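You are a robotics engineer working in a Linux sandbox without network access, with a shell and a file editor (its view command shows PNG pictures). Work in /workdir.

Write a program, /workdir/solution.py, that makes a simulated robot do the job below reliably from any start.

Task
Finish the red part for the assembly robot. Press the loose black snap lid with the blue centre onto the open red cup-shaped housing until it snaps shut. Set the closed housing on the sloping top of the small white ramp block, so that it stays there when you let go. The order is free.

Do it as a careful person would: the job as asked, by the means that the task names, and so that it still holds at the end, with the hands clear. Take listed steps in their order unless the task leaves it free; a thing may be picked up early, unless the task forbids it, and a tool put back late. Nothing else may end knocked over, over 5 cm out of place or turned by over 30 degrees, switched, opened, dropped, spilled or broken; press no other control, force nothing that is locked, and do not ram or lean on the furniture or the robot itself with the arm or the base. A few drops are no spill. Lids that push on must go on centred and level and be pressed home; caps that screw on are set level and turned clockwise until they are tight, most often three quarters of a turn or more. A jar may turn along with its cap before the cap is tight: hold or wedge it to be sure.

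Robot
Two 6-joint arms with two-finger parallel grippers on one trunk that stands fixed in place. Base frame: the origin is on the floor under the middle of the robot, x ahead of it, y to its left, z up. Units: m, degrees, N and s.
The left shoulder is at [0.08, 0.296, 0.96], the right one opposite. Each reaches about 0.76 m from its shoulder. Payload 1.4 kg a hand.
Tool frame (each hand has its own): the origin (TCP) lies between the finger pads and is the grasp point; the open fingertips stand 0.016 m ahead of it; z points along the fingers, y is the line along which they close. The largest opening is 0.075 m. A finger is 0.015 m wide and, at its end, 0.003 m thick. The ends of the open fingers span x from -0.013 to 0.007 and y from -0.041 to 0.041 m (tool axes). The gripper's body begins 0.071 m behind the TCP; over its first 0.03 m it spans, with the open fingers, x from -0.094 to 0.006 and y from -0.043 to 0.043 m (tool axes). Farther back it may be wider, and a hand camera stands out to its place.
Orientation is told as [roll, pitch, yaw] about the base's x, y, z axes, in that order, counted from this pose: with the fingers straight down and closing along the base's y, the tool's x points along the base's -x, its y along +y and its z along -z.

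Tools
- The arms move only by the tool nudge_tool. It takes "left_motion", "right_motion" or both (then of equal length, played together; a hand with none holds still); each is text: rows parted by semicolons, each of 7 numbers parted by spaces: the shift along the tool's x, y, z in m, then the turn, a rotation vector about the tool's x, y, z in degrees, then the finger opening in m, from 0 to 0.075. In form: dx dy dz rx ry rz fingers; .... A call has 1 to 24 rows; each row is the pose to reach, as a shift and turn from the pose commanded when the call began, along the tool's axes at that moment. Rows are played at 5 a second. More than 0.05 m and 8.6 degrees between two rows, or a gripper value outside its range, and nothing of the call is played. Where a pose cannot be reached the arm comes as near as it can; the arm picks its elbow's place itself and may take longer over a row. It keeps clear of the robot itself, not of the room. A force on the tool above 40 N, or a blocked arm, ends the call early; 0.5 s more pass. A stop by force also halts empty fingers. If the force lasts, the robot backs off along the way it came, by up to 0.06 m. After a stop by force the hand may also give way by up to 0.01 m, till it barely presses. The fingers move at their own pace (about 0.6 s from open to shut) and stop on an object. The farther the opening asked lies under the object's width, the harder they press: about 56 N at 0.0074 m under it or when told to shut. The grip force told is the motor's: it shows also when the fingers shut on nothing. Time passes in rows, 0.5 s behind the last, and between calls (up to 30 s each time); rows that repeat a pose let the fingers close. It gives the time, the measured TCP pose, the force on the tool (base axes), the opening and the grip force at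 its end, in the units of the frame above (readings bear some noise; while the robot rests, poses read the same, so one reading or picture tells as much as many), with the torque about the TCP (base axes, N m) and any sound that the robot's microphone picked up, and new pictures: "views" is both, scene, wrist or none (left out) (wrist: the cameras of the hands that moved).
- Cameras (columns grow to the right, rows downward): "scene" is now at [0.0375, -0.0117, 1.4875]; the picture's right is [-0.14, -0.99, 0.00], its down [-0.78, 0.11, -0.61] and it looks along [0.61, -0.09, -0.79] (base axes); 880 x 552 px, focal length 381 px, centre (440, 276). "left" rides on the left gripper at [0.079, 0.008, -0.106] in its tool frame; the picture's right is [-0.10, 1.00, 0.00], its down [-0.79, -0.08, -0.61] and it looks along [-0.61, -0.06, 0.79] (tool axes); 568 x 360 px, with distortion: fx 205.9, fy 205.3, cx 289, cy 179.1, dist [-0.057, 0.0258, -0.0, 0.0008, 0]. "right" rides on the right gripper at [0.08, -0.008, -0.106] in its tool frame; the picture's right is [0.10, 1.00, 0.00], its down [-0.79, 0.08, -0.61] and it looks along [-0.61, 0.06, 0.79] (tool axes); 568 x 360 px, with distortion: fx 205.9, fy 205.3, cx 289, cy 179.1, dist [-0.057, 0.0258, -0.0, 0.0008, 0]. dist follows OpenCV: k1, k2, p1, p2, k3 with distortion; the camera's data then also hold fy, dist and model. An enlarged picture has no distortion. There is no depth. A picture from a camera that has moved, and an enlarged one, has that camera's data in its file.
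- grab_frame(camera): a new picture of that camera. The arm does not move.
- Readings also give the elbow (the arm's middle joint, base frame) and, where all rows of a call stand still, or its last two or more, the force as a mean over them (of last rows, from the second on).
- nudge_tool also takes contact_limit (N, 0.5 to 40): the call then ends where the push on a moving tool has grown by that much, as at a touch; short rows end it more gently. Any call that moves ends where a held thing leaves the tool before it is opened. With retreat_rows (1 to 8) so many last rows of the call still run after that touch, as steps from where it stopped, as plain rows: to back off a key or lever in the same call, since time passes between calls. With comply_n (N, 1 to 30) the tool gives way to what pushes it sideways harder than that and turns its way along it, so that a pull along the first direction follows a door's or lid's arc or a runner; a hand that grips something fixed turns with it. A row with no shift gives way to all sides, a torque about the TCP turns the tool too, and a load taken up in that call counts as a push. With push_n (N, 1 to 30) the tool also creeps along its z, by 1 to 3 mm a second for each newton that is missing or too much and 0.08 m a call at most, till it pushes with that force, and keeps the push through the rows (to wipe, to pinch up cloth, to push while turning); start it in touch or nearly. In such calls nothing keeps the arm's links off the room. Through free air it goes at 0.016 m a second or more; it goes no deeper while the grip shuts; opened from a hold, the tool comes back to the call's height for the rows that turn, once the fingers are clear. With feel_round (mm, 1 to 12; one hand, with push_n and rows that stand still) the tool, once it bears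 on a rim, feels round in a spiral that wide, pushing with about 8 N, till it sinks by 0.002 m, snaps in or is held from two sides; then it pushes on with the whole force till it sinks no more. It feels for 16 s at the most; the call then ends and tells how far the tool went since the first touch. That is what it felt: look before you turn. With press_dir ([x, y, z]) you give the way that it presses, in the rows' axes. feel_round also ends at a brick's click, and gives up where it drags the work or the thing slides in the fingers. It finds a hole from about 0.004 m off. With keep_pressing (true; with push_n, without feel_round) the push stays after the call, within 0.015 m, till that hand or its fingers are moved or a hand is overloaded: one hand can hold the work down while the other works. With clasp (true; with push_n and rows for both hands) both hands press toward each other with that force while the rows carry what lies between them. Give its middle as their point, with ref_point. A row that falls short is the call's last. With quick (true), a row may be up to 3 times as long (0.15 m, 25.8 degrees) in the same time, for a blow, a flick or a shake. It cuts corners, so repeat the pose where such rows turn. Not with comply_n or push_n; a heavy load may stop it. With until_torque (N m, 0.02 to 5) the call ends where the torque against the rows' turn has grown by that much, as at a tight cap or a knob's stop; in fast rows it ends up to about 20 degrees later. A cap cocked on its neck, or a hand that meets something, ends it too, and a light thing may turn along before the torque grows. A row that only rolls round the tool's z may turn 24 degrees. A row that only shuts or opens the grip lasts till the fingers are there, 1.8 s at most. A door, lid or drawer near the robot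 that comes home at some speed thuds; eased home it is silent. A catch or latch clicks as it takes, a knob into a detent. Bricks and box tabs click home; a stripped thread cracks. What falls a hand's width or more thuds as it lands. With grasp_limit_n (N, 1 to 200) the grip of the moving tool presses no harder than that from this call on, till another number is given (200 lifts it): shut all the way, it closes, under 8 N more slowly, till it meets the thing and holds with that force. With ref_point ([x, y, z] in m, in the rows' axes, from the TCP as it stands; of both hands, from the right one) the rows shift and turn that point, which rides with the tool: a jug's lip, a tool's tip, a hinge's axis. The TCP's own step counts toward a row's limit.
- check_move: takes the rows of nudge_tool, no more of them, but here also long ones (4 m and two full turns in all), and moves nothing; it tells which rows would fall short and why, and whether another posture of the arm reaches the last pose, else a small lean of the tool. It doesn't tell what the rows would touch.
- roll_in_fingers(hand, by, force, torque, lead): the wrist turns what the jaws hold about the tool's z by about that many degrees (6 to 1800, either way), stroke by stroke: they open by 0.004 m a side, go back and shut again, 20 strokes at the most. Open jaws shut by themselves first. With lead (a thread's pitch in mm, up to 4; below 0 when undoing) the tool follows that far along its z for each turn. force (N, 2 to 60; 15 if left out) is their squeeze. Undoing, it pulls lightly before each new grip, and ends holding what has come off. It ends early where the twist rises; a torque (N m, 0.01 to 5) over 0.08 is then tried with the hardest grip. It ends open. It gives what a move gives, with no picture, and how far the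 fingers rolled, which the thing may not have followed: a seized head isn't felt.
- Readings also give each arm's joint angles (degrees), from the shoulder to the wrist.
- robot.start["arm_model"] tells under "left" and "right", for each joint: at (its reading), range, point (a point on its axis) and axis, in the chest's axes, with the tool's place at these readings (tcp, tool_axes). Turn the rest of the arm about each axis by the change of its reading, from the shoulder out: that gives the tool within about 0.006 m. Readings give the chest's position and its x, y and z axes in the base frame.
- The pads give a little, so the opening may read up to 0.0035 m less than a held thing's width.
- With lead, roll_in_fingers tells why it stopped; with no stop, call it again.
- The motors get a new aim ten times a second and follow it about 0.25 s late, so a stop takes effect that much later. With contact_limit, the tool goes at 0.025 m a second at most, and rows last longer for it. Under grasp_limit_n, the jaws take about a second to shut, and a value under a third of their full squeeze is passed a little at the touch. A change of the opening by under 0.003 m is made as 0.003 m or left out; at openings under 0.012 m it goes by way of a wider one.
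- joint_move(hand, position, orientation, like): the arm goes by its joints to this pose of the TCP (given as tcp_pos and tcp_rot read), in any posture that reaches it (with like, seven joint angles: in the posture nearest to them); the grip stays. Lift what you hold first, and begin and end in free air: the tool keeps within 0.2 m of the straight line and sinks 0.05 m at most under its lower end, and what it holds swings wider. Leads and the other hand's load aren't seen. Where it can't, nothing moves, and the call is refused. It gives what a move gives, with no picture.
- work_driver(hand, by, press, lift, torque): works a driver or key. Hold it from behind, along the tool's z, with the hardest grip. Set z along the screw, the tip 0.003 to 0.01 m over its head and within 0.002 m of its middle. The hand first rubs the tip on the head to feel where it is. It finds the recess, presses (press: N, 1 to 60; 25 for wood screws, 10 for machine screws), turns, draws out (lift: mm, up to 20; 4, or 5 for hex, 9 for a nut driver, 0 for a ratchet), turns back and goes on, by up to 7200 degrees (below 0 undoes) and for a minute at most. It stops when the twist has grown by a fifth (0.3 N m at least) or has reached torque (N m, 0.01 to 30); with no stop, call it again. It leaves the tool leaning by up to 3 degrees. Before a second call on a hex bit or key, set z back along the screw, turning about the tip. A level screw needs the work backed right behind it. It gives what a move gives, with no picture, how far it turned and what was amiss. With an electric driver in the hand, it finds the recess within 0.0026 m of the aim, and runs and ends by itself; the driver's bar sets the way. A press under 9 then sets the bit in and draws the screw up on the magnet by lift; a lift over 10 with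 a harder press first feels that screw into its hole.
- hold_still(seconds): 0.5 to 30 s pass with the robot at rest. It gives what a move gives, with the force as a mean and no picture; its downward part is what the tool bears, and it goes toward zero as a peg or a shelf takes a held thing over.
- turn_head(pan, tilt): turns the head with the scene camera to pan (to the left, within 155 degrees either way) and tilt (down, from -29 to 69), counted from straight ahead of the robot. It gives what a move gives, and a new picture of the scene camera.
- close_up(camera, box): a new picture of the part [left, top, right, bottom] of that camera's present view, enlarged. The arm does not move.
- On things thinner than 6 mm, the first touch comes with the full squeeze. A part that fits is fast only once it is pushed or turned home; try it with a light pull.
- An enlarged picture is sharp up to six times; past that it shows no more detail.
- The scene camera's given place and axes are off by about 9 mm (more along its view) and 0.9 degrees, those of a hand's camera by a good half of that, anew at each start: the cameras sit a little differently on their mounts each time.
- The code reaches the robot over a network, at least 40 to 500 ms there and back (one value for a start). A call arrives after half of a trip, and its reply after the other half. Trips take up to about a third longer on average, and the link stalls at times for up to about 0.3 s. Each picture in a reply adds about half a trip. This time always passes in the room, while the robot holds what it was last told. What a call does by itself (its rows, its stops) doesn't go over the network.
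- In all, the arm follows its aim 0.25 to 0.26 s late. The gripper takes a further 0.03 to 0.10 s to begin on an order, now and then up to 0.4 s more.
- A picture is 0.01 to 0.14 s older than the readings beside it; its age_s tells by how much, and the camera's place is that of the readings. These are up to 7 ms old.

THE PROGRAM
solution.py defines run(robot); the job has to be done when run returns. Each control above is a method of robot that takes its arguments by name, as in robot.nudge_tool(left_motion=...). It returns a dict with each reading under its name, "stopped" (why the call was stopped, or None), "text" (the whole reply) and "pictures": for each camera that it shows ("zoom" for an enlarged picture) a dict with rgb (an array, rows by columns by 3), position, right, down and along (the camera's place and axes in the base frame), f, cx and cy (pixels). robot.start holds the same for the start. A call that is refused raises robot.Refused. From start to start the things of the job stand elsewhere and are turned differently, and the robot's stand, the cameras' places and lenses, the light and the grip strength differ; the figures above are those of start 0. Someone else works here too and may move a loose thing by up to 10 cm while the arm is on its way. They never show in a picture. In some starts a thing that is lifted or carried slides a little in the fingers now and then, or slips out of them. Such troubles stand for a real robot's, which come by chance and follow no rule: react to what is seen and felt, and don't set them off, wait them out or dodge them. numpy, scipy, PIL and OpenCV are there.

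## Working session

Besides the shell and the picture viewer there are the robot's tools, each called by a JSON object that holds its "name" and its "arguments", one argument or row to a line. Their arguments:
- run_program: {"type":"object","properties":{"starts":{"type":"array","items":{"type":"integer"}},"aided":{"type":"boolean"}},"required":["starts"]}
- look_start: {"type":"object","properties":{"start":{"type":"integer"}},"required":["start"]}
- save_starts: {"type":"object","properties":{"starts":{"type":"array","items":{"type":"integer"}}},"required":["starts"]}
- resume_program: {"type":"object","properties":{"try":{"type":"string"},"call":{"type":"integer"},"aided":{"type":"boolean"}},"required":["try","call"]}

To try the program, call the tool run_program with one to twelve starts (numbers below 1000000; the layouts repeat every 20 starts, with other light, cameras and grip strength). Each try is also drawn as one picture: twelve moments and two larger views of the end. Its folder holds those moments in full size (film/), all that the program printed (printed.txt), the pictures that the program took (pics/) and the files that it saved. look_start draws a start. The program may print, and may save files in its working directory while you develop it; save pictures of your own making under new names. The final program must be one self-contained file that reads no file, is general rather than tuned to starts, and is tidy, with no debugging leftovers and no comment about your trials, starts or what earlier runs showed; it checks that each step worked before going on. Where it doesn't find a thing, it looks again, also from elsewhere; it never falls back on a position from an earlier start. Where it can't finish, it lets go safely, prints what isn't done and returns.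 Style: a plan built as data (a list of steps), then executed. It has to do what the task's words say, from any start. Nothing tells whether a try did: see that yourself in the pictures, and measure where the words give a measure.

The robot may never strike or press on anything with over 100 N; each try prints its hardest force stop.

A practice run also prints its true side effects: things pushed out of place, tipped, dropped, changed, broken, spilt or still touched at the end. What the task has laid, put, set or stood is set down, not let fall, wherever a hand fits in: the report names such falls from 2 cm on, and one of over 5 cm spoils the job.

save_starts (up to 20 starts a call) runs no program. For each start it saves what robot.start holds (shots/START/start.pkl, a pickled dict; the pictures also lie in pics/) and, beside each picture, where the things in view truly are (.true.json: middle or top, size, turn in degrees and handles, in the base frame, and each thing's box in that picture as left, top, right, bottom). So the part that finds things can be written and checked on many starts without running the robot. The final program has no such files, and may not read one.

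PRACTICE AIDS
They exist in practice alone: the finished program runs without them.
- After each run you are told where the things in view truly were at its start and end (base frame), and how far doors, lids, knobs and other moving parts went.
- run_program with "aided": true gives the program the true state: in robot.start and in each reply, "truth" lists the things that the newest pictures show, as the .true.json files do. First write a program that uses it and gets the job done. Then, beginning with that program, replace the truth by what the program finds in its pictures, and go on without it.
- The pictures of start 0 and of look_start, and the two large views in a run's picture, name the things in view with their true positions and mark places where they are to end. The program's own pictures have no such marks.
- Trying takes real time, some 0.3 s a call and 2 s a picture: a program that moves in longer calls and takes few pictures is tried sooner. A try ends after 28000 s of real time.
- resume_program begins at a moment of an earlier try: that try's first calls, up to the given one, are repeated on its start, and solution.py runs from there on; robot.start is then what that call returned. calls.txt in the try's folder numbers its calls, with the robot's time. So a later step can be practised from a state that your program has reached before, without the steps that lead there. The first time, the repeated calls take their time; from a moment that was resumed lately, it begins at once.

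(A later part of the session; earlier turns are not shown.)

```bash
cd /workdir && cat hand.py
```

```text
# ---------------------------------------------------------------- eyes and hands

TIP = np.array([0.0062, 0.0, 0.0155])      # midway between the corners of the fingertips, in the tool's frame
TIP_HALF_THICKNESS = 0.0013
FINE_JOINTS = [0, 1, 3]
WIDE, READY, SHUT = 0.075, 0.056, 0.0
FINGERTIP_STATIONS = ((5, 0.33), (-10, 0.34), (-22, 0.36), (-3, 0.38), (15, 0.37), (-30, 0.4))
ROWS = 24
LONGEST_LAG = 0.105                        # an aim farther from the tool than this counts as a blocked arm


def hand_balls(opening):
    """Centres and radii of balls that fill out the fingers and the gripper's body; the camera comes last."""
    finger = MM * np.array([(4, 14, 2), (-4, 14, 2), (3, 0, 3), (-18, 0, 3), (2, -15, 4), (-16, -15, 4),
                            (-34, -15, 4), (2, -35, 4), (-27, -35, 4), (-56, -35, 4)])
    balls = [(x, side * (opening / 2 + radius), z, radius) for x, z, radius in finger for side in (-1, 1)]
    balls += [(x, y, -0.085, 0.015) for x in (-0.08, -0.04, 0) for y in (-0.03, 0, 0.03)]
    balls = np.array(balls + [(0.05, 0, -0.13, 0.015), (0.088, 0, -0.118, 0.026)])
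    return balls[:, :3], balls[:, 3]


class Trouble(Exception):
    """A step did not work; the robot lets go, looks again and plans anew."""


class Eye:
    """A camera that finds the parts."""

    name = "scene"
    lean = 1.5

    def __init__(self, robot):
        self.robot = robot
        self.whole = View(robot.start["pictures"][self.name])

    def take(self, reply):
        return View(next(iter(reply["pictures"].values())))

    def overview(self):
        self.whole = self.take(self.robot.grab_frame(camera=self.name))

    def close_up(self, points, margin):
        pixels = self.whole.project(points)
        border = margin * self.whole.scale(points.mean(0))
        low, high = pixels.min(0) - border, pixels.max(0) + border
        size = np.clip(high - low, self.whole.size / 6, self.whole.size)
        corner = np.clip((low + high - size) / 2, 0, self.whole.size - size)
        return self.take(self.robot.close_up(camera=self.name, box=[int(v) for v in (*corner, *(corner + size))]))

    def spot(self, view, shape, guess, radius, before=(), any_turn=False):
        """The shape's pose near the guess and how well it fits; `before` lists shapes and poses that may hide it."""
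        covers = [cover(view, other.cloud, pose) for other, pose in before]
        pose, share = locate(view, shape, guess, radius, self.lean, any_turn, covers)
        DBG(view, [(shape, pose)], share, NAME.get(shape, "lid top"))
        return pose, share


class Hand(Eye):
    """An arm with its gripper and camera. `pose` is the tool's pose as read, put right by what the camera saw."""

    lean = 6.0

    def __init__(self, robot, side):
        self.name = side
        super().__init__(robot)
        self.arm = Arm(robot.start, side)
        self.lag = np.zeros(6)
        self.reply = robot.start
        self.mount = self.read().inverse() @ self.whole.pose
        self.skew = np.eye(3)
        self.knows_camera = False
        self.large_errors = []
        self.opening = WIDE
        self.load = self.held = None
        self.sounds = []
        self.note(robot.start)

    def read(self):
        rpy = Rotation.from_euler("xyz", self.reply[self.name + "_tcp_rot"], degrees=True)
        return Pose(self.reply[self.name + "_tcp_pos"], rpy.as_matrix() @ FINGERS_DOWN)

    def note(self, reply=None):
        if reply:
            self.reply = reply
            self.sounds.append(str(reply.get("heard")))
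        self.pose = self.read() @ Pose((0, 0, 0), self.skew)
        self.width = self.reply[self.name + "_gripper_width"]
        self.joints = np.array(self.reply[self.name + "_joint angles"])[JOINTS]
        self.whole.pose = self.pose @ self.mount

    def take(self, reply):
        if self.name + "_tcp_pos" in reply:
            self.note(reply)
        view = super().take(reply)
        view.pose = self.pose @ self.mount
        return view

    @property
    def tip(self):
        return self.pose @ TIP

    @property
    def load_pose(self):
        return self.pose @ self.held

    @property
    def grips(self):
        return self.opening == SHUT and 0.033 < self.width < 0.047

    def heard(self, word):
        return any(word in sound for sound in self.sounds)

    def joints_for(self, goal):
        step = self.read().inverse() @ Pose(goal.p, goal.R @ self.skew.T)
        return self.arm.solve(self.arm.state(self.joints)[0] @ step, self.joints)

    def play(self, steps):
        """Plays these shifts of the motors' aim, told in the tool's frame, in as few calls as may be."""
        origin = Pose((0, 0, 0))
        for first in range(0, len(steps), ROWS):
            rows = [origin.inverse() @ step for step in steps[first:first + ROWS]]
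            text = ";".join(" ".join(f"{v:.5f}" for v in (*row.p, *turn_of(row.R), self.opening)) for row in rows)
            self.note(self.robot.nudge_tool(**{self.name + "_motion": text}))
            origin = origin @ rows[-1]
            if self.reply["stopped"]:
                self.lag = np.zeros(6)
                raise Trouble(f"the {self.name} hand was stopped: {self.reply['stopped']}")

    def drive(self, change, stride=0.035, hold=0, loaded=False):
        """Shifts the motors' aim by these angles, in a straight line, and keeps track of how far each joint lags."""
        before, aim = self.joints, self.joints + self.lag
        way = self.arm.line(aim, aim + change, stride)
        self.play(way + way[-1:] * hold)
        self.lag = aim + change - self.joints
        DBGMOVE(self, change)
        if self.load and not self.grips:
            raise Trouble(f"the {NAME[self.load]} has left the {self.name} hand")
        if not loaded:
            moved = self.joints - before
            self.lag += 0.5 * (np.abs(moved) > 0.35) * (np.sign(moved) * FRICTION - self.lag)

    def advance(self, angles, stride=0.035, loaded=False):
        """Turns the joints by these angles, allowing for their friction; the others are left at ease."""
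        way = np.sign(angles)
        self.drive(angles + way * np.maximum(FRICTION, way * self.lag) - self.lag, stride, loaded=loaded)

    def go(self, goal, near=0.006, stride=0.035):
        """Moves straight through free air."""
        for _ in range(2):
            joints = self.joints_for(goal)
            if joints is None:
                raise Trouble(f"the {self.name} hand cannot reach its goal")
            angles = joints - self.joints
            self.advance(angles * (np.abs(angles) > LEAST_TURN), stride)
            DBGMISS(self, goal.p)
            miss = np.linalg.norm(goal.p - self.pose.p)
            if miss > 0.018 and goal.p[2] < self.pose.p[2] + 0.01:
                self.ease()
                raise Trouble(f"the {self.name} hand was held up")
            if miss < near:
                return

    def travel(self, goal, stride=0.035):
        """Moves through free air, with the fingers leaning as much farther outward as the reach needs."""
        across = np.cross(self.arm.outward(goal.p), UP)
        for lean in range(0, 45, 4):
            R = turn(across * lean) @ goal.R
            leaning = Pose(goal @ TIP - R @ TIP, R)
            if self.joints_for(leaning.shifted(self.arm.outward(goal.p) * 0.012)) is not None:
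                break
        self.go(leaning, stride=stride)

    def creep(self, shift, least):
        """Shifts the fingertips finely, by one joint for each direction: base, shoulder and wrist."""
        rates = self.arm.state(self.joints)[1][:, FINE_JOINTS]
        rates = rates[:3] + np.cross(rates[3:].T, self.tip - self.pose.p).T
        turns = np.linalg.solve(rates, shift)
        angles = np.zeros(6)
        angles[FINE_JOINTS] = np.degrees(turns) * (np.abs(turns) * np.linalg.norm(rates, axis=0) > least)
        self.advance(angles, stride=0.008)

    def sink(self, depth):
        """Lowers the hand by the shoulder alone, which keeps it from straying sideways."""
        rate = self.arm.state(self.joints)[1][2, SHOULDER]
        self.advance(np.eye(6)[SHOULDER] * np.degrees(-depth / rate), stride=0.004, loaded=depth > 0)

    def touch_down(self):
        """Lowers the load until something bears it, so that the hand sinks no farther."""
        patience = 6
        for _ in range(40):
            height = self.pose.p[2]
            self.sink(0.003)
            patience = 3 if height - self.pose.p[2] > 0.0012 else patience - 1
            if patience == 0:
                return
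        raise Trouble(f"the {self.name} hand found nothing to set its load on")

    def lean_on(self, point, force):
        """Changes the push of the hand at that point by this force, and leaves its pose as it is."""
        self.drive(self.arm.lag_for(self.joints, point - self.pose.p, force), stride=0.01, hold=1, loaded=True)

    def ease(self):
        self.drive(-self.lag, stride=0.01, loaded=True)

    def set_fingers(self, opening):
        self.opening, self.load = opening, None
        self.drive(np.zeros(6), hold=2)

    def fingertip_error(self):
        """How far from their true place the camera sees the two open fingertips, or None if it doesn't."""
        span = np.array([0, self.width / 2 + TIP_HALF_THICKNESS, 0])
        tips = self.pose @ np.array([TIP - span, TIP + span])
        view = self.close_up(tips, 0.02)
        scale = view.scale(tips[0])
        grid = np.dstack(np.meshgrid(*map(np.arange, view.size))).astype(float)
        grey, rays = view.rgb[..., :2].sum(2), []
        for tip in tips:
            pixel = view.project(tip)
            ahead = unit(view.project(tip + self.pose.R @ (MM, 0, 0)) - pixel)
            near = np.linalg.norm(grid - pixel, axis=2) < 0.022 * scale
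            dark, light = np.percentile(grey[near], (2, 60))
            mask = near & (grey < (dark + light) / 2)
            _, labels, stats, _ = cv2.connectedComponentsWithStats(mask.astype(np.uint8))
            if light < 1.4 * dark or len(stats) < 2:
                return None
            finger = grid[labels == 1 + np.argmax(stats[1:, cv2.CC_STAT_AREA])]
            reach = finger @ ahead
            end = finger[reach > reach.max() - 0.7 * MM * scale].mean(0)
            rays.append(view.ray(end + ahead * (reach.max() - end @ ahead)) @ self.pose.R)
        ranges = np.linalg.lstsq(np.column_stack([-rays[0], rays[1]]), 2 * span, rcond=None)[0]
        seen = self.mount.p + ranges[:, None] * np.array(rays)
        DBG(view, [], 0, f"tips {((seen.mean(0) - TIP) * 1000).round(1)} {((seen[1] - seen[0] - 2 * span) * 1000).round(1)}")
        return seen.mean(0) - TIP if np.linalg.norm(seen[1] - seen[0] - 2 * span) < 0.003 else None

    def learn_camera(self):
        """Finds the camera's true place on the hand, from two looks at the fingertips that agree."""
        errors = []
        for heading, reach in FINGERTIP_STATIONS:
            self.travel(self.arm.station(heading, reach, 0))
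            error = self.fingertip_error()
            if error is None:
                continue
            if any(np.linalg.norm(error - other) < 0.0015 for other in errors):
                self.mount, self.knows_camera = self.mount.shifted(-error), True
                return self.note()
            errors.append(error)
        raise Trouble(f"the {self.name} camera does not see the fingertips well")

    def level_by(self, seen, axis):
        """Takes the hand's true lean from a part whose axis is known; gives that part's corrected pose."""
        in_tool = self.pose.inverse() @ seen
        skew = self.read().R.T @ turn_onto(seen.axis, axis) @ self.pose.R
        if np.linalg.norm(turn_of(skew)) < 12:
            self.skew = skew
            self.note()
        return self.pose @ in_tool
```

```bash
cd /workdir && cat vis.py
```

```text
"""Snaps the lid onto the red housing and sets the closed housing on the ramp block.

The head camera finds the parts, a plan is made as a list of steps, and each step is steered and checked
by the hand's own camera. When a step fails, the robot lets go safely, looks again and plans anew.
"""
from collections import namedtuple
from contextlib import suppress

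import cv2
import numpy as np
from scipy.optimize import least_squares
from scipy.spatial import ConvexHull
from scipy.spatial.transform import Rotation

UP = np.array([0.0, 0.0, 1.0])
MM = 0.001


# ---------------------------------------------------------------- geometry

def unit(v):
    return v / (np.linalg.norm(v, axis=-1, keepdims=True) + 1e-12)


def turn(degrees):
    return cv2.Rodrigues(np.radians(np.asarray(degrees, float)))[0]


def turn_of(matrix):
    return Rotation.from_matrix(matrix).as_rotvec(degrees=True)


def angle_between(a, b):
    return np.degrees(np.arctan2(np.linalg.norm(np.cross(a, b)), a @ b))


def turn_onto(a, b):
    """The smallest rotation that takes direction a to direction b."""
    axis = np.cross(a, b)
    return turn(axis / (np.linalg.norm(axis) + 1e-12) * angle_between(a, b))


class Pose:
    def __init__(self, p, R=None):
        self.p = np.array(p, float)
        self.R = np.eye(3) if R is None else np.array(R, float)

    def __matmul__(self, other):
        if isinstance(other, Pose):
            return Pose(self.p + self.R @ other.p, self.R @ other.R)
        return np.asarray(other) @ self.R.T + self.p

    def inverse(self):
        return Pose(-self.R.T @ self.p, self.R.T)

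    def shifted(self, by):
        return Pose(self.p + by, self.R)

    def toward(self, other, part):
        return Pose(self.p + part * (other.p - self.p), turn(part * turn_of(other.R @ self.R.T)) @ self.R)

    @property
    def axis(self):
        return self.R[:, 2]


# ---------------------------------------------------------------- finding shapes in pictures

class View:
    """A picture together with its camera."""

    def __init__(self, picture):
        self.rgb = cv2.GaussianBlur(np.asarray(picture["rgb"], np.float32), (0, 0), 0.8)
        axes = np.column_stack([picture[k] for k in ("right", "down", "along")])
        self.pose = Pose(picture["position"], Rotation.from_matrix(axes).as_matrix())
        self.focal = np.array([picture["f"], picture.get("fy", picture["f"])], float)
        self.centre = np.array([picture["cx"], picture["cy"]], float) - 0.5
        self.radial = np.asarray(picture.get("dist", (0, 0)), float)[:2]
        self.size = np.array(self.rgb.shape[1::-1])

    def stretch(self, xy):
        r2 = np.minimum((xy ** 2).sum(-1, keepdims=True), 4.0)
        return 1 + self.radial[0] * r2 + self.radial[1] * r2 ** 2

    def project(self, points):
        local = (points - self.pose.p) @ self.pose.R
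        xy = local[..., :2] / np.maximum(local[..., 2:], MM)
        return xy * self.stretch(xy) * self.focal + self.centre

    def ray(self, pixel):
        xy = bent = (np.asarray(pixel, float) - self.centre) / self.focal
        for _ in range(8):
            xy = bent / self.stretch(xy)
        return unit(np.append(xy, np.ones_like(xy[..., :1]), -1)) @ self.pose.R.T

    def at_height(self, pixel, z):
        ray = self.ray(pixel)
        return self.pose.p + ray * (z - self.pose.p[2]) / min(ray[2], -0.01)

    def scale(self, point):
        """Pixels for a metre at that point."""
        return self.focal[0] / max((point - self.pose.p) @ self.pose.axis, 0.01)

    def shows(self, pixels, margin=0):
        return ((pixels >= margin) & (pixels <= self.size - 1 - margin)).all(-1)

    def sample(self, pixels):
        x, y = np.moveaxis(pixels.astype(np.float32), -1, 0)
        return cv2.remap(self.rgb, x, y, cv2.INTER_LINEAR, borderMode=cv2.BORDER_REPLICATE)


def feature(name, rgb):
    """How red, blue or pale (less like wood) a colour is; "shade" and "any" give channels that may go either way."""
    r, g, b = np.moveaxis(rgb, -1, 0)
    if name == "red":
        return (r - g) / (r + g + 20)
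    if name == "blue":
        return (b - r) / (b + r + 60)
    if name == "pale":
        return np.log((b + 12) / (r + 12))
    shade = np.log(r + g + 40)
    return shade[..., None] if name == "shade" else np.stack([shade, 1.5 * feature("pale", rgb)], -1)


def rings(*profile):
    """Points of a turned piece, from (radius, height) pairs in mm."""
    a = np.linspace(0, 2 * np.pi, 120, endpoint=False)
    return MM * np.vstack([np.c_[r * np.cos(a), r * np.sin(a), np.full_like(a, h)] for r, h in profile])


def outline(view, pose, cloud, count):
    """Evenly spread points on the outline of a convex piece, their outward normals, and the outline."""
    pixels = view.project(pose @ cloud)
    a = cv2.convexHull(pixels.astype(np.float32), returnPoints=False).ravel()
    b = np.roll(a, -1)
    steps = pixels[b] - pixels[a]
    lengths = np.linalg.norm(steps, axis=1) + 1e-9
    ends = np.cumsum(lengths)
    along = (np.arange(count) + 0.5) * ends[-1] / count
    k = np.searchsorted(ends, along)
    rest = ((ends[k] - along) / lengths[k])[:, None]
    normals = steps[k, ::-1] * (1, -1) / lengths[k, None]
    return cloud[a[k]] * rest + cloud[b[k]] * (1 - rest), normals, pixels[a].astype(np.float32)


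def cover(view, cloud, pose):
    return cv2.convexHull(view.project(pose @ cloud).astype(np.float32))


def within(polygon, pixels, margin=0.0):
    return np.array([cv2.pointPolygonTest(polygon, (float(u), float(v)), True) > -margin
                     for u, v in pixels], bool)


class Turned:
    """A turned part: convex pieces, each with the picture feature that falls off at its outline."""

    freedom = np.array([1, 1, 0])

    def __init__(self, *pieces, mark=None, above=-1.0):
        self.pieces, self.mark, self.above = pieces, mark, above * MM
        self.cloud = np.vstack([cloud for _, cloud, _ in pieces])
        self.hull = ConvexHull(self.cloud).equations

    def edges(self, view, pose):
        lines = [outline(view, pose, cloud, count) for _, cloud, count in self.pieces]
        for (kind, _, _), line in zip(self.pieces, lines):
            points, normals, _ = line
            keep = points[:, 2] > self.above
            for other in lines:
                if other is not line:
                    keep &= ~within(other[2], view.project(pose @ points), 1.0)
            yield kind, points[keep], normals[keep]
        if self.mark is not None:
            yield "blue", *outline(view, pose, self.mark, 100)[:2]


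class Block:
    """A flat-sided part made of convex pieces, each given by its edges (pairs of corners in mm)."""

    freedom = np.array([1, 1, 1])

    def __init__(self, *pieces):
        pieces = [MM * np.array(piece, float) for piece in pieces]
        self.corners = [piece.reshape(-1, 3) for piece in pieces]
        self.faces = [ConvexHull(corners).equations for corners in self.corners]
        self.cloud = np.vstack(pieces).reshape(-1, 3)
        self.hull = ConvexHull(self.cloud).equations
        points, tangents = [], []
        for a, b in np.vstack(pieces):
            count = int(np.linalg.norm(b - a) / (2.5 * MM))
            points += [a + (b - a) * (n + 0.5) / count for n in range(count)]
            tangents += [unit(b - a)] * count
        self.points, self.tangents = np.array(points), np.array(tangents)

    def edges(self, view, pose):
        toward = unit(pose.inverse() @ view.pose.p - self.points)
        seen = np.ones(len(self.points), bool)
        for faces in self.faces:
            depth = -(self.points @ faces[:, :3].T + faces[:, 3]) - 0.3 * MM
            rate = toward @ faces[:, :3].T
            reached = depth / np.where(rate == 0, 1e-9, rate)
            enters = np.where(rate < 0, reached, 0).max(1).clip(0)
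            leaves = np.where(rate >= 0, reached, np.inf).min(1)
            seen &= enters >= leaves
        points = self.points[seen]
        pixels = view.project(pose @ points)
        steps = view.project(pose @ (points + self.tangents[seen] * MM)) - pixels
        normals = unit(steps[:, ::-1] * (1, -1))
        outlines = [cover(view, corners, pose) for corners in self.corners]
        ahead, behind = (~np.any([within(polygon, pixels + normals * way * view.scale(pose.p) * 0.1 * MM)
                                  for polygon in outlines], axis=0) for way in (1, -1))
        rim = ahead | behind
        yield "pale", points[rim], np.where(ahead[:, None], normals, -normals)[rim]
        yield "shade", points[~rim], normals[~rim]


def find_edges(view, kind, pixels, normals, reach):
    """For each point the offset along its normal to the best edge nearby, and that edge's strength."""
    offsets = np.arange(-reach - 4, reach + 5.0)
    line = pixels[:, None] + offsets[:, None] * normals[:, None]
    tangents = (normals[:, ::-1] * (1, -1))[:, None]
    colours = np.mean([view.sample(line + k * tangents) for k in (-2, 0, 2)], axis=0)
    change = np.linalg.norm(colours[:, :-2] - colours[:, 2:], axis=2)
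    level = feature(kind, colours)
    drop = level[:, :-2] - level[:, 2:]
    if drop.ndim == 3:
        drop = np.linalg.norm(drop, axis=2)
    offsets, rows = offsets[1:-1], np.arange(len(pixels))
    nearness = (1 - 0.5 * (offsets / reach) ** 2) * (np.abs(offsets) <= reach)
    rough = np.clip(np.argmax(np.sqrt(np.maximum(drop, 0) * change) * nearness, axis=1), 3, len(offsets) - 4)
    best = rough + np.argmax([change[rows, rough + k] for k in range(-2, 3)], axis=0) - 2
    before, peak, after = (change[rows, best + k] for k in (-1, 0, 1))
    fine = 0.5 * (before - after) / np.minimum(before - 2 * peak + after, -1e-9)
    return offsets[best] + np.clip(fine, -1, 1), drop[rows, rough] * (peak >= np.maximum(before, after))


EDGE_STRENGTH = {"red": 0.05, "blue": 0.025, "pale": 0.02, "shade": 0.03, "any": 0.03}
LEAST_SHOWN = 0.6       # edges that are hidden beyond this part of them count as not found


def fit(view, shape, guess, lean=5.0, reaches=(3, 2, 1.2, 0.8, 0.8), covers=()):
    """Moves the shape's edges onto the picture's. Gives the pose and the share of edges found."""
    pose, share = guess, 0.0
    leeway = 0.05 * np.linalg.norm(guess.p - view.pose.p)
    for reach_mm in reaches:
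        scale = view.scale(pose.p) * MM
        reach = int(np.clip(round(reach_mm * scale), 3, 45))
        found, wanted = [], 0
        for kind, points, normals in shape.edges(view, pose):
            wanted += LEAST_SHOWN * len(points)
            pixels = view.project(pose @ points)
            keep = view.shows(pixels, 4)
            for polygon in covers:
                keep &= ~within(polygon, pixels, scale)
            if keep.any():
                offsets, strength = find_edges(view, kind, pixels[keep], normals[keep], reach)
                found.append((points[keep], normals[keep], offsets, strength / EDGE_STRENGTH[kind]))
        if sum(len(f[0]) for f in found) < 30:
            return pose, 0.0
        points, normals, offsets, strength = (np.concatenate(column) for column in zip(*found))
        targets = view.project(pose @ points) + normals * offsets[:, None]
        weights = np.clip(strength - 0.5, 0, 1)
        spread = max(0.6, reach / 6)
        start = pose

        def moved(x):
            return Pose(start.p + x[:3] * MM, start.R @ turn(x[3:] * shape.freedom))

        def misses(x):
            return ((view.project(moved(x) @ points) - targets) * normals).sum(1)

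        def residuals(x):
            off = misses(x) / spread
            robust = np.sign(off) * np.sqrt(np.log1p(off ** 2))
            pose = moved(x)
            return np.r_[0.5 * weights * robust, (pose.axis - guess.axis) / np.radians(lean), x[5] / 20,
                         (pose.p - guess.p) / leeway]

        x = least_squares(residuals, np.zeros(6), method="lm", max_nfev=200).x
        pose = moved(x)
        matched = (np.abs(misses(x)) < max(1.5, 0.4 * scale)) & (strength > 1)
        share = matched.sum() / max(len(matched), wanted)
    return pose, share


def search(view, shape, guesses, radius, keep=3):
    """Slides each guess across the picture and gives the placings whose edges match best."""
    shrink = min(1.0, 1 / (view.scale(guesses[0].p) * MM))
    small = cv2.resize(view.rgb, None, fx=shrink, fy=shrink, interpolation=cv2.INTER_AREA)
    half = int(radius * view.scale(guesses[0].p) * shrink) + 1
    maps, results = {}, []

    def edge_map(kind, sector):
        if (kind, sector) not in maps:
            level = feature(kind, small)
            dx, dy = (cv2.Sobel(level, cv2.CV_32F, *order).reshape(level.shape) / 8 for order in ((1, 0), (0, 1)))
            c, s = np.cos(sector * np.pi / 8), np.sin(sector * np.pi / 8)
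            across, along = -(dx * c + dy * s), np.abs(dy * c - dx * s)
            if level.ndim == 3:
                across, along = np.linalg.norm(across, axis=2), np.linalg.norm(along, axis=2)
            match = np.clip((across - along) / (1.5 * EDGE_STRENGTH[kind]), 0, 1).astype(np.float32)
            maps[kind, sector] = np.pad(cv2.GaussianBlur(match, (0, 0), 1.0), 2 * half)
        return maps[kind, sector]

    for guess in guesses:
        total, count = np.zeros((2 * half + 1,) * 2, np.float32), 0
        for kind, points, normals in shape.edges(view, guess):
            cells = np.rint((view.project(guess @ points) + 0.5) * shrink - 0.5).astype(int) + half
            sectors = np.rint(np.arctan2(normals[:, 1], normals[:, 0]) * 8 / np.pi).astype(int) % 16
            count += len(points)
            for (u, v), sector in zip(cells, sectors):
                window = edge_map(kind, sector)[v:v + 2 * half + 1, u:u + 2 * half + 1]
                if min(u, v) >= 0 and window.shape == total.shape:
                    total += window
        _, score, _, best = cv2.minMaxLoc(total)
        middle = guess @ shape.cloud.mean(0)
        ray = view.ray(view.project(middle) + (np.array(best) - half) / shrink)
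        there = view.pose.p + ray * ((middle - view.pose.p) @ view.pose.axis) / (ray @ view.pose.axis)
        results.append((score / max(count, 1), guess.shifted(there - middle)))
    return [pose for _, pose in sorted(results, key=lambda result: -result[0])[:keep]]
```

```bash
cd /workdir && cat parts.py arm.py dbg.py; cat t24.py; cat t23.py
```

```text
# ---------------------------------------------------------------- the parts (mm, origin under the middle)

BENCH_Z = 0.92
RAMP_SLOPE = 22.0


def ramp_top(x):
    return 21.4 - x * np.tan(np.radians(RAMP_SLOPE))


def ramp_shape():
    def across(x, z, end=24.8):
        return (x, -24.8, z), (x, end, z)

    def along(y, above):
        return (-27, y, ramp_top(-27) + above), (27, y, ramp_top(27) + above)

    def uprights(corners, low, high):
        return [((x, y, low(x)), (x, y, high(x))) for x, y in corners]

    corners = [(a * x, b * y) for x, y in ((31, 24.8), (29.8, 26)) for a in (-1, 1) for b in (-1, 1)]
    wedge = [across(31, 0), across(-31, 0), ((-29.8, 26, 0), (29.8, 26, 0)), ((-29.8, -26, 0), (29.8, -26, 0)),
             across(-31, 31.2), across(-28.8, ramp_top(-28.8)), across(27.2, ramp_top(27.2), 23.6),
             along(-26, -1.1), along(-24.9, 0), along(23.6, 0),
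             *uprights(corners, lambda x: 0, lambda x: ramp_top(x) - 2.7)]
    lip = [across(31, 13.5), across(27.9, 14.7, 23.6),
           *uprights([(x, y) for x in (27.2, 31) for y in (-24.8, 24.8)], lambda x: 8, lambda x: 9)]
    rail = [along(26, 2.6), along(23.7, 2.4),
            *uprights([(x, y) for x in (-27, 27) for y in (23.6, 26)], lambda x: ramp_top(x) - 2, ramp_top)]
    return Block(wedge, lip, rail)


def lid_shapes(height):
    disc = rings((19.91, height + 4.13), (19.91, height + 9.23), (19.35, height + 9.95))
    return ("any", disc, 140), rings((8.96, height + 10.25))


LID_HOME = 22.1
FLANGE_RADIUS = 22.6
FLANGE = ("red", rings((FLANGE_RADIUS, 0), (FLANGE_RADIUS, 2.8)), 140)
(DISC, CENTRE), (SHUT_DISC, SHUT_CENTRE) = lid_shapes(0), lid_shapes(LID_HOME)
HOUSING = Turned(FLANGE, ("red", rings((19.72, 2.8), (19.87, 24.3), (17.75, 26.57)), 140))
CLOSED = Turned(FLANGE, ("red", rings((19.72, 2.8), (19.87, 24.3)), 140), SHUT_DISC, mark=SHUT_CENTRE)
LID = Turned(DISC, mark=CENTRE)
LID_TOP = Turned(DISC, mark=CENTRE, above=4.5)
RAMP = ramp_shape()
SPOT = "spot"

NAME = {HOUSING: "housing", CLOSED: "closed housing", LID: "lid", RAMP: "ramp", SPOT: "free spot"}
SURE_FIT = {HOUSING: 0.85, CLOSED: 0.8, LID: 0.8, LID_TOP: 0.8, RAMP: 0.8}
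GOOD_FIT = {HOUSING: 0.5, CLOSED: 0.6, LID: 0.6, RAMP: 0.45}
FAIR_FIT = 0.4
PATCH = {HOUSING: ("red", 0.013, 300, 3500), CLOSED: ("red", 0.008, 200, 3500),      # colour, height, mm²
         LID: ("blue", 0.01, 40, 500), RAMP: ("pale", 0.02, 700, 6500)}
WORK_AREA = np.array([(0.25, -0.55), (0.73, 0.55)])     # corners of the part of the bench that the arms reach
ABOVE_WOOD = {"red": 0.22, "blue": 0.33, "pale": 0.16}


def colours_at(view, points):
    pixels = view.project(points)
    pixels = np.rint(pixels[view.shows(pixels)]).astype(int)
    return view.rgb[pixels[:, 1], pixels[:, 0]]


def wood_colour(view):
    samples = colours_at(view, np.array([(x, y, BENCH_Z) for x in np.linspace(0.4, 0.65, 12)
                                         for y in np.linspace(-0.25, 0.3, 24)]))
    if len(samples) < 10:
        samples = view.rgb.reshape(-1, 3)
    return np.median(samples[samples.sum(1) >= np.median(samples.sum(1))], axis=0)


def unlike_wood(kind, colours, wood):
    return feature(kind, colours) > feature(kind, wood) + ABOVE_WOOD[kind]


def patches(view, shape):
    """Places on the bench where a patch of the part's colour and rough size shows."""
    kind, height, least, most = PATCH[shape]
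    wood = wood_colour(view)
    mask = unlike_wood(kind, view.rgb, wood)
    if shape is RAMP:
        mask &= view.rgb.sum(2) > 0.6 * wood.sum()
    _, _, stats, middles = cv2.connectedComponentsWithStats(mask.astype(np.uint8))
    found = []
    for area, middle in zip(stats[1:, cv2.CC_STAT_AREA], middles[1:]):
        place = view.at_height(middle, BENCH_Z + height)
        at_hand = (WORK_AREA[0] < place[:2]).all() and (place[:2] < WORK_AREA[1]).all()
        if at_hand and least < area / (view.scale(place) * MM) ** 2 < most:
            found.append(Pose(place - UP * height))
    return sorted(found, key=lambda pose: np.linalg.norm(pose.p[:2] - WORK_AREA.mean(0)))


def bare_places(view):
    """Places on the near part of the bench with nothing but wood around them."""
    wood, disc = wood_colour(view), rings(*((radius, 0) for radius in range(10, 61, 10)))
    for x in np.arange(0.38, 0.55, 0.02):
        for y in np.arange(-0.26, 0.27, 0.02):
            place = Pose((x, y, BENCH_Z))
            colours = colours_at(view, place @ disc)
            taken = unlike_wood("red", colours, wood) | unlike_wood("pale", colours, wood)
            if len(colours) == len(disc) and taken.mean() < 0.02:
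                yield place


def locate(view, shape, guess, radius, lean, any_turn=False, covers=()):
    """The part's pose near the guess and the share of its edges that were found."""
    fits = [] if any_turn else [fit(view, shape, guess, lean, covers=covers)]
    if fits and fits[0][1] >= SURE_FIT[shape]:
        return fits[0]
    sight = guess.p - view.pose.p
    depths = (0,) if np.linalg.norm(sight) > 0.4 else (-0.016, -0.008, 0, 0.008, 0.016)
    yaws = range(0, 360, 8) if any_turn else (-5, 0, 5) if shape is RAMP else (0,)
    guesses = [Pose(guess.p + unit(sight) * depth, guess.R @ turn(UP * yaw)) for depth in depths for yaw in yaws]
    starts = search(view, shape, guesses, radius, keep=4 if shape is RAMP else 2)
    fits += [fit(view, shape, start, lean, covers=covers) for start in starts]
    return max(fits, key=lambda result: result[1])


# ---------------------------------------------------------------- the arms

FINGERS_DOWN = np.diag([-1.0, 1.0, -1.0])
JOINTS = [0, 1, 3, 4, 5, 6]
STIFFNESS = np.radians([80, 80, 80, 40, 10, 10])          # N m for a degree of lag
FRICTION = np.array([0.15, 0.8, 0.55, 0.4, 0.22, 0.33])   # degrees by which a moving joint lags
LEAST_TURN = np.array([0.05, 0.15, 0.15, 0.15, 0.15, 0.15])
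STRAIGHT_ELBOW = 15.0
SHOULDER, ELBOW, WRIST = 1, 2, 3
ELBOW_PACE = 0.1                                          # most that the elbow's leverage may change in a row


def tool_turn(heading, tilt):
    """Fingers that close level and lean outward along the heading."""
    return turn(UP * heading) @ turn((0, -tilt, 0)) @ FINGERS_DOWN


class Arm:
    """The kinematics of an arm, from the robot's own description of it."""

    def __init__(self, start, side):
        model = start["arm_model"][side]
        self.zero, self.limits, points, self.axes = (np.array(model[key], float)[JOINTS]
                                                     for key in ("at", "range", "point", "axis"))
        self.limits += (2, -2)
        self.limits[ELBOW, 0] = STRAIGHT_ELBOW
        self.axes = unit(self.axes)
        self.points = points + start["chest position"]
        self.length = np.linalg.norm(np.diff(points[SHOULDER:WRIST + 1], axis=0), axis=1).sum()
        self.tool = Pose(np.add(model["tcp"], start["chest position"]),
                         Rotation.from_matrix(np.transpose(model["tool_axes"])).as_matrix())

    def state(self, joints):
        """The tool's pose, and how it shifts (m) and turns (rad) for a radian of each joint."""
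        link, points, axes = Pose((0, 0, 0)), [], []
        for point, axis, angle in zip(self.points, self.axes, joints - self.zero):
            points.append(link @ point)
            axes.append(link.R @ axis)
            R = turn(axis * angle)
            link = link @ Pose(point - R @ point, R)
        tool = link @ self.tool
        return tool, np.hstack([np.cross(axes, tool.p - np.array(points)), axes]).T

    def solve(self, goal, joints):
        """The joint angles for a pose of the tool, or None where it is out of reach."""
        errors = [np.inf] * 3
        while len(errors) < 33:
            tool, rates = self.state(joints)
            miss = np.r_[goal.p - tool.p, np.radians(turn_of(goal.R @ tool.R.T))]
            errors.append(np.linalg.norm(miss))
            if errors[-1] < 5e-5:
                return joints
            if errors[-1] > 0.95 * errors[-4]:
                break
            step = np.degrees(np.linalg.solve(rates.T @ rates + 1e-5 * np.eye(6), rates.T @ miss))
            joints = np.clip(joints + step / max(1, np.abs(step).max() / 20), *self.limits.T)
        return None

    def line(self, start, end, stride):
        """Rows for a straight move between two postures; they get shorter as the elbow nears straight."""
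        origin, goal = self.state(start)[0], self.state(end)[0]
        step, parts = origin.inverse() @ goal, np.linspace(0, 1, 41)
        wrist = self.tool.inverse() @ self.points[WRIST]
        spans = np.linalg.norm([origin.toward(goal, part) @ wrist - self.points[SHOULDER] for part in parts], axis=1)
        bends = np.sqrt(np.maximum(1 - (spans / self.length) ** 2, 0) + 0.005)
        even = max(np.linalg.norm(step.p) / stride, np.linalg.norm(turn_of(step.R)) / 7, 0.5) / 40
        rows = np.r_[0, np.cumsum(np.maximum(np.abs(np.diff(1 / bends)) / ELBOW_PACE, even))]
        marks = np.linspace(0, rows[-1], int(np.ceil(rows[-1])) + 1)[1:]
        return [Pose((0, 0, 0)).toward(step, part) for part in np.interp(marks, rows, parts)]

    def lag_for(self, joints, lever, force):
        """By how much the soft joints must be aimed ahead to push with this force, at `lever` from the TCP."""
        return self.state(joints)[1].T @ np.r_[force, np.cross(lever, force)] / STIFFNESS

    def stray(self, joints, lag):
        """How far the aim lies from the tool under that lag."""
        return np.linalg.norm(self.state(joints + lag)[0].p - self.state(joints)[0].p)

    def reach(self, point):
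        return np.linalg.norm((point - self.points[0])[:2])

    def outward(self, point):
        return unit((point - self.points[0]) * (1, 1, 0))

    def heading(self, point):
        x, y, _ = self.outward(point)
        return np.degrees(np.arctan2(y, x))

    def station(self, heading, reach, tilt):
        """A pose well above the bench; the heading counts away from the other arm."""
        heading *= np.sign(self.points[0, 1])
        place = self.points[0] * (1, 1, 0) + turn(UP * heading) @ (reach, 0, BENCH_Z + 0.115)
        return Pose(place, tool_turn(heading, tilt))


np.set_printoptions(precision=4,suppress=True,linewidth=200)
DBGN=[0]
_LOG=open('log.txt','w')
_TAG=['']
def DBGSAY(*a,end=None):
    if end: _TAG[0]=a[0]; return
    if a[0]=='SIGHT' and _TAG[0]: a=(_TAG[0],)+a[1:]; _TAG[0]=''
    print(*a,file=_LOG,flush=True)
def DBG(view,items,share=None,tag=''):
    im=cv2.cvtColor((255*(np.clip(view.rgb,0,255)/255)**0.7).astype(np.uint8),cv2.COLOR_RGB2BGR)
    for shape,pose in items:
        if pose is None: continue
        for f,pts,n in shape.edges(view,pose):
            for u,v in view.project(pose@pts):
                if abs(u)<1e4 and abs(v)<1e4: cv2.circle(im,(int(round(u)),int(round(v))),1,(0,255,0),-1)
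    DBGN[0]+=1
    cv2.putText(im,f'{DBGN[0]} {tag} {np.round(share,2) if share is not None else ""}',(4,34),0,0.6,(0,255,255),2)
    cv2.imwrite(f'dbg_{DBGN[0]:03d}.jpg',im)
    DBGSAY(f'   pic {DBGN[0]} {tag}',*[f'{pose.p} lean {turn_of(turn_onto(UP,pose.axis))[:2].round(1)}' for _,pose in items if pose is not None],'share',np.round(share,2) if share is not None else '')
def DBGMOVE(h,change):
    r=h.reply
    extra={k:v for k,v in r.items() if not k.startswith(('left_','right_','chest','head','text','truth','pictures')) and k!='t' and v is not None and 'allow' not in k}
    DBGSAY(f'   {h.name[0]} t{r["t"]} at',(h.pose.p*1000).round(1),'q',h.joints,'lag',h.lag.round(2),'F',r.get(h.name+'_mean force',r[h.name+'_wrist_force']),'w',h.width,r[h.name+'_grip_force'],extra or '')
def DBGMISS(h,p):
    a=np.radians(h.arm.heading(p)); d=(h.pose.p-p)*1000
    DBGSAY('      miss r,t,z',np.round([d[0]*np.cos(a)+d[1]*np.sin(a),-d[0]*np.sin(a)+d[1]*np.cos(a),d[2]],1))
def DBGSIGHT(job,h,onto,tag='SIGHT'):
    load=h.pose@h.held; seat=job.places[onto]@job.aim; d=turn(-UP*h.arm.heading(seat.p))@(load.p-seat.p)*1000
    g=h.held.inverse()
    DBGSAY(tag,NAME[onto],'rtz',d.round(2),'ang',round(angle_between(load.axis,seat.axis),1),'tip in part',((g@TIP)*1000).round(1),'g',round(angle_between(-g.axis,UP),1),'skew',turn_of(h.skew).round(1))
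def DBGSIGHT2(job,h,onto,tag):
    keep=h.skew,dict(job.places),h.held
    DBGSAY(tag,end=' ')
    try: job.sight(h,onto)
    except Trouble: DBGSAY('SIGHT failed')
    if tag!='AFTER': h.skew,job.places,h.held=keep; h.note()
import pickle
_FITS=open('fits.pkl','wb')
_vi=View.__init__
def _view(self,picture): _vi(self,picture); self.call=int(np.asarray(picture['rgb'],np.int64).sum())
View.__init__=_view
_locate=locate
def locate(view,shape,guess,radius,lean,any_turn=False,covers=()):
    r=_locate(view,shape,guess,radius,lean,any_turn,covers)
    pickle.dump(dict(n=DBGN[0]+1,call=view.call,cam=(view.pose.p,view.pose.R),shape=NAME.get(shape,'lid top'),guess=(guess.p,guess.R),radius=radius,lean=lean,any_turn=any_turn,covers=covers,pose=(r[0].p,r[0].R),share=r[1]),_FITS); _FITS.flush()
    return r
# replays 294's looks at the ramp with variants of the lean prior
import sys,numpy as np
import V
from V import *
import dev
D='runs/037_start294/pics/%03d_zoom.png'
def loc(view,shape,guess,radius,lean,cost,covers):
    fits=[fit(view,shape,guess,lean,covers=covers)]
    if fits[0][1]>=SURE_FIT[shape]: return fits[0]
    sight=guess.p-view.pose.p
    guesses=[Pose(guess.p+unit(sight)*d,guess.R@turn(UP*y)) for d in (-0.016,-0.008,0,0.008,0.016) for y in (-5,0,5)]
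    fits+=[fit(view,shape,s,lean,covers=covers) for s in search(view,shape,guesses,radius,keep=4)]
    return max(fits,key=lambda r:r[1]-cost*angle_between(r[0].axis,guess.axis))
import glob
print([f[-12:-9] for f in sorted(glob.glob('runs/037_start294/pics/*zoom.png')) if 90<int(f[-12:-9])<110])
if __name__=='__main__':
  for pick,hp,load,looks,rp,yaw in ((int(sys.argv[1]),(0.534,0.161,0.92),int(sys.argv[2]),[int(a) for a in sys.argv[3].split(',')]+[108,111,114,117],(0.43,0.092,0.92),14),(160,(0.39,0.0,0.92),166,[167,168,171,173,175,177,180],(0.402,0.092,0.92),12)):
    v=dev.load(D%pick,View); g=Pose(v.at_height(v.size/2,0.935)-UP*.015); h,s=locate(v,CLOSED,g,0.02,6); h,s=locate(v,CLOSED,h,0.01,6)
    fix0=v.pose.R.T@turn_onto(h.axis,UP)@v.pose.R; rel=v.pose.inverse()@h; print('pick',h.p.round(4),round(s,2),turn_of(fix0).round(1))
    v=dev.load(D%load,View); h,s=locate(v,CLOSED,v.pose@rel,0.01,6); rel=v.pose.inverse()@h
    for lean,cost in ((6,0),(6,0.02),(2,0.02),(1,0.02)):
        fix=fix0; ramp=Pose(rp,turn(UP*yaw)); out=[]
        for i,n in enumerate(looks):
            v=dev.load(D%n,View); R0=v.pose.R; v.pose=Pose(v.pose.p,R0@fix); h=v.pose@rel
            p,s=loc(v,RAMP,ramp,(0.035,0.012,0.008)[min(i,2)],lean,cost,[cover(v,CLOSED.cloud,h)])
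            gap=((p@SEAT[RAMP]).inverse()@h.p)[2]
            T=turn_onto(p.axis,UP); fix=R0.T@T@v.pose.R; ramp=Pose(v.pose.p+T@(p.p-v.pose.p),T@p.R)
            out.append(f"{np.linalg.norm(turn_of(fix0.T@fix)):.1f}/{gap*1000:.0f}/{s:.2f}")
        print(lean,cost,' '.join(out))
import pickle,json,numpy as np
from V import *
def raw(r):
    j=json.load(open(r['file'][:-3]+'json')); return Pose(j['position'],Rotation.from_matrix(np.column_stack([j[k] for k in('right','down','along')])).as_matrix())
seqs=pickle.load(open('ramp_bench.pkl','rb'))
A=[];S=[];C=[]
for s in seqs:
    if len(s['looks'])<3 or s['run'].startswith(('033','038_start293')): continue
    p=s['pick']
    if angle_between(p['pose'][1][:,2],UP)>10: continue
    fix=raw(p).inverse()@Pose(*p['cam'])
    P=[]
    for i,r in enumerate(s['looks']):
        w=raw(r)@fix@Pose(*r['cam']).inverse()@Pose(*r['pose'])
        A.append((i,angle_between(w.axis,UP),(r['pose'][0][2]-p['pose'][0][2])*1000,r['share'],angle_between(r['pose'][1][:,2],r['guess'][1][:,2])))
        P.append(r['pose'][0])
    P=np.array(P)*1000
    C.append((np.linalg.norm((P[2:]-P[2])[:,:2],axis=1).max(),np.linalg.norm((P[1:]-P[1])[:,:2],axis=1).max(),len(P),s['run']))
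A=np.array(A); q=[0,1,5,25,50,75,95,99,100]
for name,sel in (('first',A[:,0]==0),('later',A[:,0]>=2)):
    print(name); 
    for k,n in ((1,'lean vs pick'),(2,'z vs pick'),(3,'share'),(4,'lean step')): print('  ',n,np.percentile(A[sel,k],q).round(2))
print('shift since 3rd look',np.percentile([c[0] for c in C],q).round(1)); print('since 2nd',np.percentile([c[1] for c in C],q).round(1)); print(sorted(C)[-6:])
print('looks',np.percentile([c[2] for c in C],q))
```

```bash
cd /workdir && export OMP_NUM_THREADS=1 && time python3 t24.py 97 104 105,106; cat t20.py; cat t21.py; cat st.py; cat dev.py
```

```text
['091', '092', '095', '097', '099', '101', '104', '105', '106', '108']
pick [0.544  0.1491 0.9251] 0.98 [3.1 0.1 0.6]
6 0 4.7/39/0.68 1.1/31/0.62 7.3/25/0.71 6.8/9/0.68 6.5/11/0.62 7.8/10/0.67
6 0.02 0.9/31/0.63 1.1/31/0.62 7.2/25/0.71 6.8/9/0.67 6.6/11/0.62 7.8/10/0.67
2 0.02 0.8/31/0.64 1.1/31/0.62 6.1/24/0.70 6.8/9/0.68 6.8/12/0.63 7.7/9/0.67
1 0.02 0.8/31/0.64 1.1/31/0.62 1.1/18/0.62 1.0/3/0.67 0.9/5/0.64 2.1/4/0.65
pick [ 0.3757 -0.0288  0.9259] 0.99 [3.3 0.4 1.2]
6 0 1.0/30/0.61 1.3/30/0.64 3.8/18/0.68 3.6/9/0.71 3.9/10/0.70 3.3/4/0.72 6.9/8/0.68
6 0.02 1.0/30/0.61 1.3/30/0.64 3.8/18/0.68 3.6/9/0.71 3.9/10/0.69 3.3/4/0.71 3.7/3/0.63
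2 0.02 1.0/30/0.61 1.3/30/0.64 3.7/17/0.71 3.6/9/0.71 3.9/10/0.69 3.4/4/0.71 3.7/3/0.63
1 0.02 0.9/30/0.61 1.2/30/0.64 3.4/17/0.70 3.5/9/0.71 3.8/10/0.69 3.4/4/0.72 3.7/3/0.63
# builds a benchmark of the hand's looks at the ramp: list of sequences
import glob,pickle,re,json,numpy as np,cv2
from V import *
import dev
seqs=[]
for d in sorted(glob.glob('runs/0[23][0-9]_*')):
    if d<'runs/025': continue
    try: L=open(d+'/log.txt').read().splitlines(); f=open(d+'/fits.pkl','rb')
    except: continue
    F={}
    while True:
        try: r=pickle.load(f); F[r['n']]=r
        except Exception: break
    idx={int(cv2.imread(f).astype(np.int64).sum()):f for f in glob.glob(d+'/pics/*zoom.png')}
    step='';cur=None;last=None
    for l in L:
        if l.startswith('STEP'):
            step=l.split()[1]
            if step=='set_on_ramp': cur=dict(run=d[5:],pick=last,looks=[]); seqs.append(cur)
        if l.startswith(('TROUBLE','ONRAMP')): step=''
        m=re.match(r'   pic (\d+) ([a-z ]+?) \[',l)
        if not m or int(m[1]) not in F: continue
        r=F[int(m[1])]
        if r['call'] not in idx: continue
        r['file']=idx[r['call']]
        if step=='pick': last=r
        if step=='set_on_ramp' and r['shape']=='ramp': cur['looks'].append(r)
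pickle.dump(seqs,open('ramp_bench.pkl','wb'))
import pickle,json,numpy as np
from V import *
def raw(r):
    j=json.load(open(r['file'][:-3]+'json')); return Pose(j['position'],Rotation.from_matrix(np.column_stack([j[k] for k in('right','down','along')])).as_matrix())
seqs=pickle.load(open('ramp_bench.pkl','rb'))
for s in seqs:
    if not s['looks']: continue
    p=s['pick']
    if angle_between(p['pose'][1][:,2],UP)>10: continue
    fix=raw(p).inverse()@Pose(*p['cam'])    # camera correction at the pick
    out=[]
    for r in s['looks'][:9]:
        w=raw(r)@fix@Pose(*r['cam']).inverse()@Pose(*r['pose'])
        out.append((angle_between(w.axis,UP),(r['pose'][0][2]-p['pose'][0][2])*1000,r['share']))
    o=np.array(out)
    if o[:,0].max()>4 or np.ptp(o[1:,1] if len(o)>1 else o[:,1])>5: print(s['run'],'lean',o[:,0].round(0),'z',o[:,1].round(0),'sh',(o[:,2]*10).round(0))
print(len(seqs),sum(len(s['looks']) for s in seqs))
import sys,glob,re
for d in sorted(glob.glob(f'runs/{sys.argv[1]}_*')):
    L=open(d+'/log.txt').read().splitlines()
    push=[l for l in L if l.startswith('PUSH')]
    sh={}
    for l in L:
        m=re.match(r'   pic \d+ ([a-z ]+?) \[.*share (\S+)',l)
        if m: sh.setdefault(m[1],[]).append(float(m[2]))
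    aft=[l for l in L if l.startswith('AFTER')]
    print(d[-3:],'plan',[l.count('(') for l in L if l.startswith('PLAN')],'push',len(push),push[-1][5:] if push else '','land',sum(l.startswith('AIM housing') for l in L)-2,
      'ramp',sum(l.startswith('AIM ramp') for l in L)-2,[l[14:] for l in L if l.startswith('AIM ramp')][-1:],'gm',sum(l.startswith('GRIPMISS') for l in L),'tips',sum(' tips ' in l for l in L),
      'after',re.search(r'\[.*?\]',aft[-1])[0] if aft and '[' in aft[-1] else aft,[l[5:] for l in L if l.startswith('FLAT')],[l[8:70] for l in L if l.startswith('TROUBLE')] or '')
import json, cv2, numpy as np, glob
from grid import grid
np.set_printoptions(precision=4,suppress=True,linewidth=200)
def load(f,View):
    d=json.load(open(f[:-3]+'json')); d['rgb']=cv2.cvtColor(cv2.imread(f),cv2.COLOR_BGR2RGB)
    return View(d)
def draw(view,items,crop=None,up=1,gamma=0.7):
    im=cv2.cvtColor((255*(view.rgb/255)**gamma).astype(np.uint8),cv2.COLOR_RGB2BGR)
    im=cv2.resize(im,None,fx=up,fy=up,interpolation=cv2.INTER_CUBIC)
    allp=[]
    for shape,pose in items:
        for f,pts,n in shape.edges(view,pose):
            uv=(view.project(pose@pts)+0.5)*up-0.5; allp.append(uv)
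            for u,v in uv:
                if abs(u)<1e4 and abs(v)<1e4: cv2.circle(im,(int(round(u)),int(round(v))),1,(0,255,0),-1)
    if crop:
        a=np.vstack(allp); c=((a.min(0)+a.max(0))/2).astype(int)
        im=cv2.getRectSubPix(im,crop,(float(c[0]),float(c[1])))
    return im
def fits(run,View,Pose,shape=None):
    """yields (record, view) for the recorded fits of a run"""
    import pickle
    idx={int(cv2.imread(f).astype(np.int64).sum()):f for f in glob.glob(run+'/pics/*zoom.png')}
    fh=open(run+'/fits.pkl','rb')
    while True:
        try: r=pickle.load(fh)
        except EOFError: return
        if (shape is None or r['shape'] in shape) and r['call'] in idx:
            v=load(idx[r['call']],View); v.pose=Pose(*r['cam']); r['guess']=Pose(*r['guess']); r['pose']=Pose(*r['pose'])
            yield r,v
real	0m41.314s
user	0m39.887s
sys	0m0.219s
```

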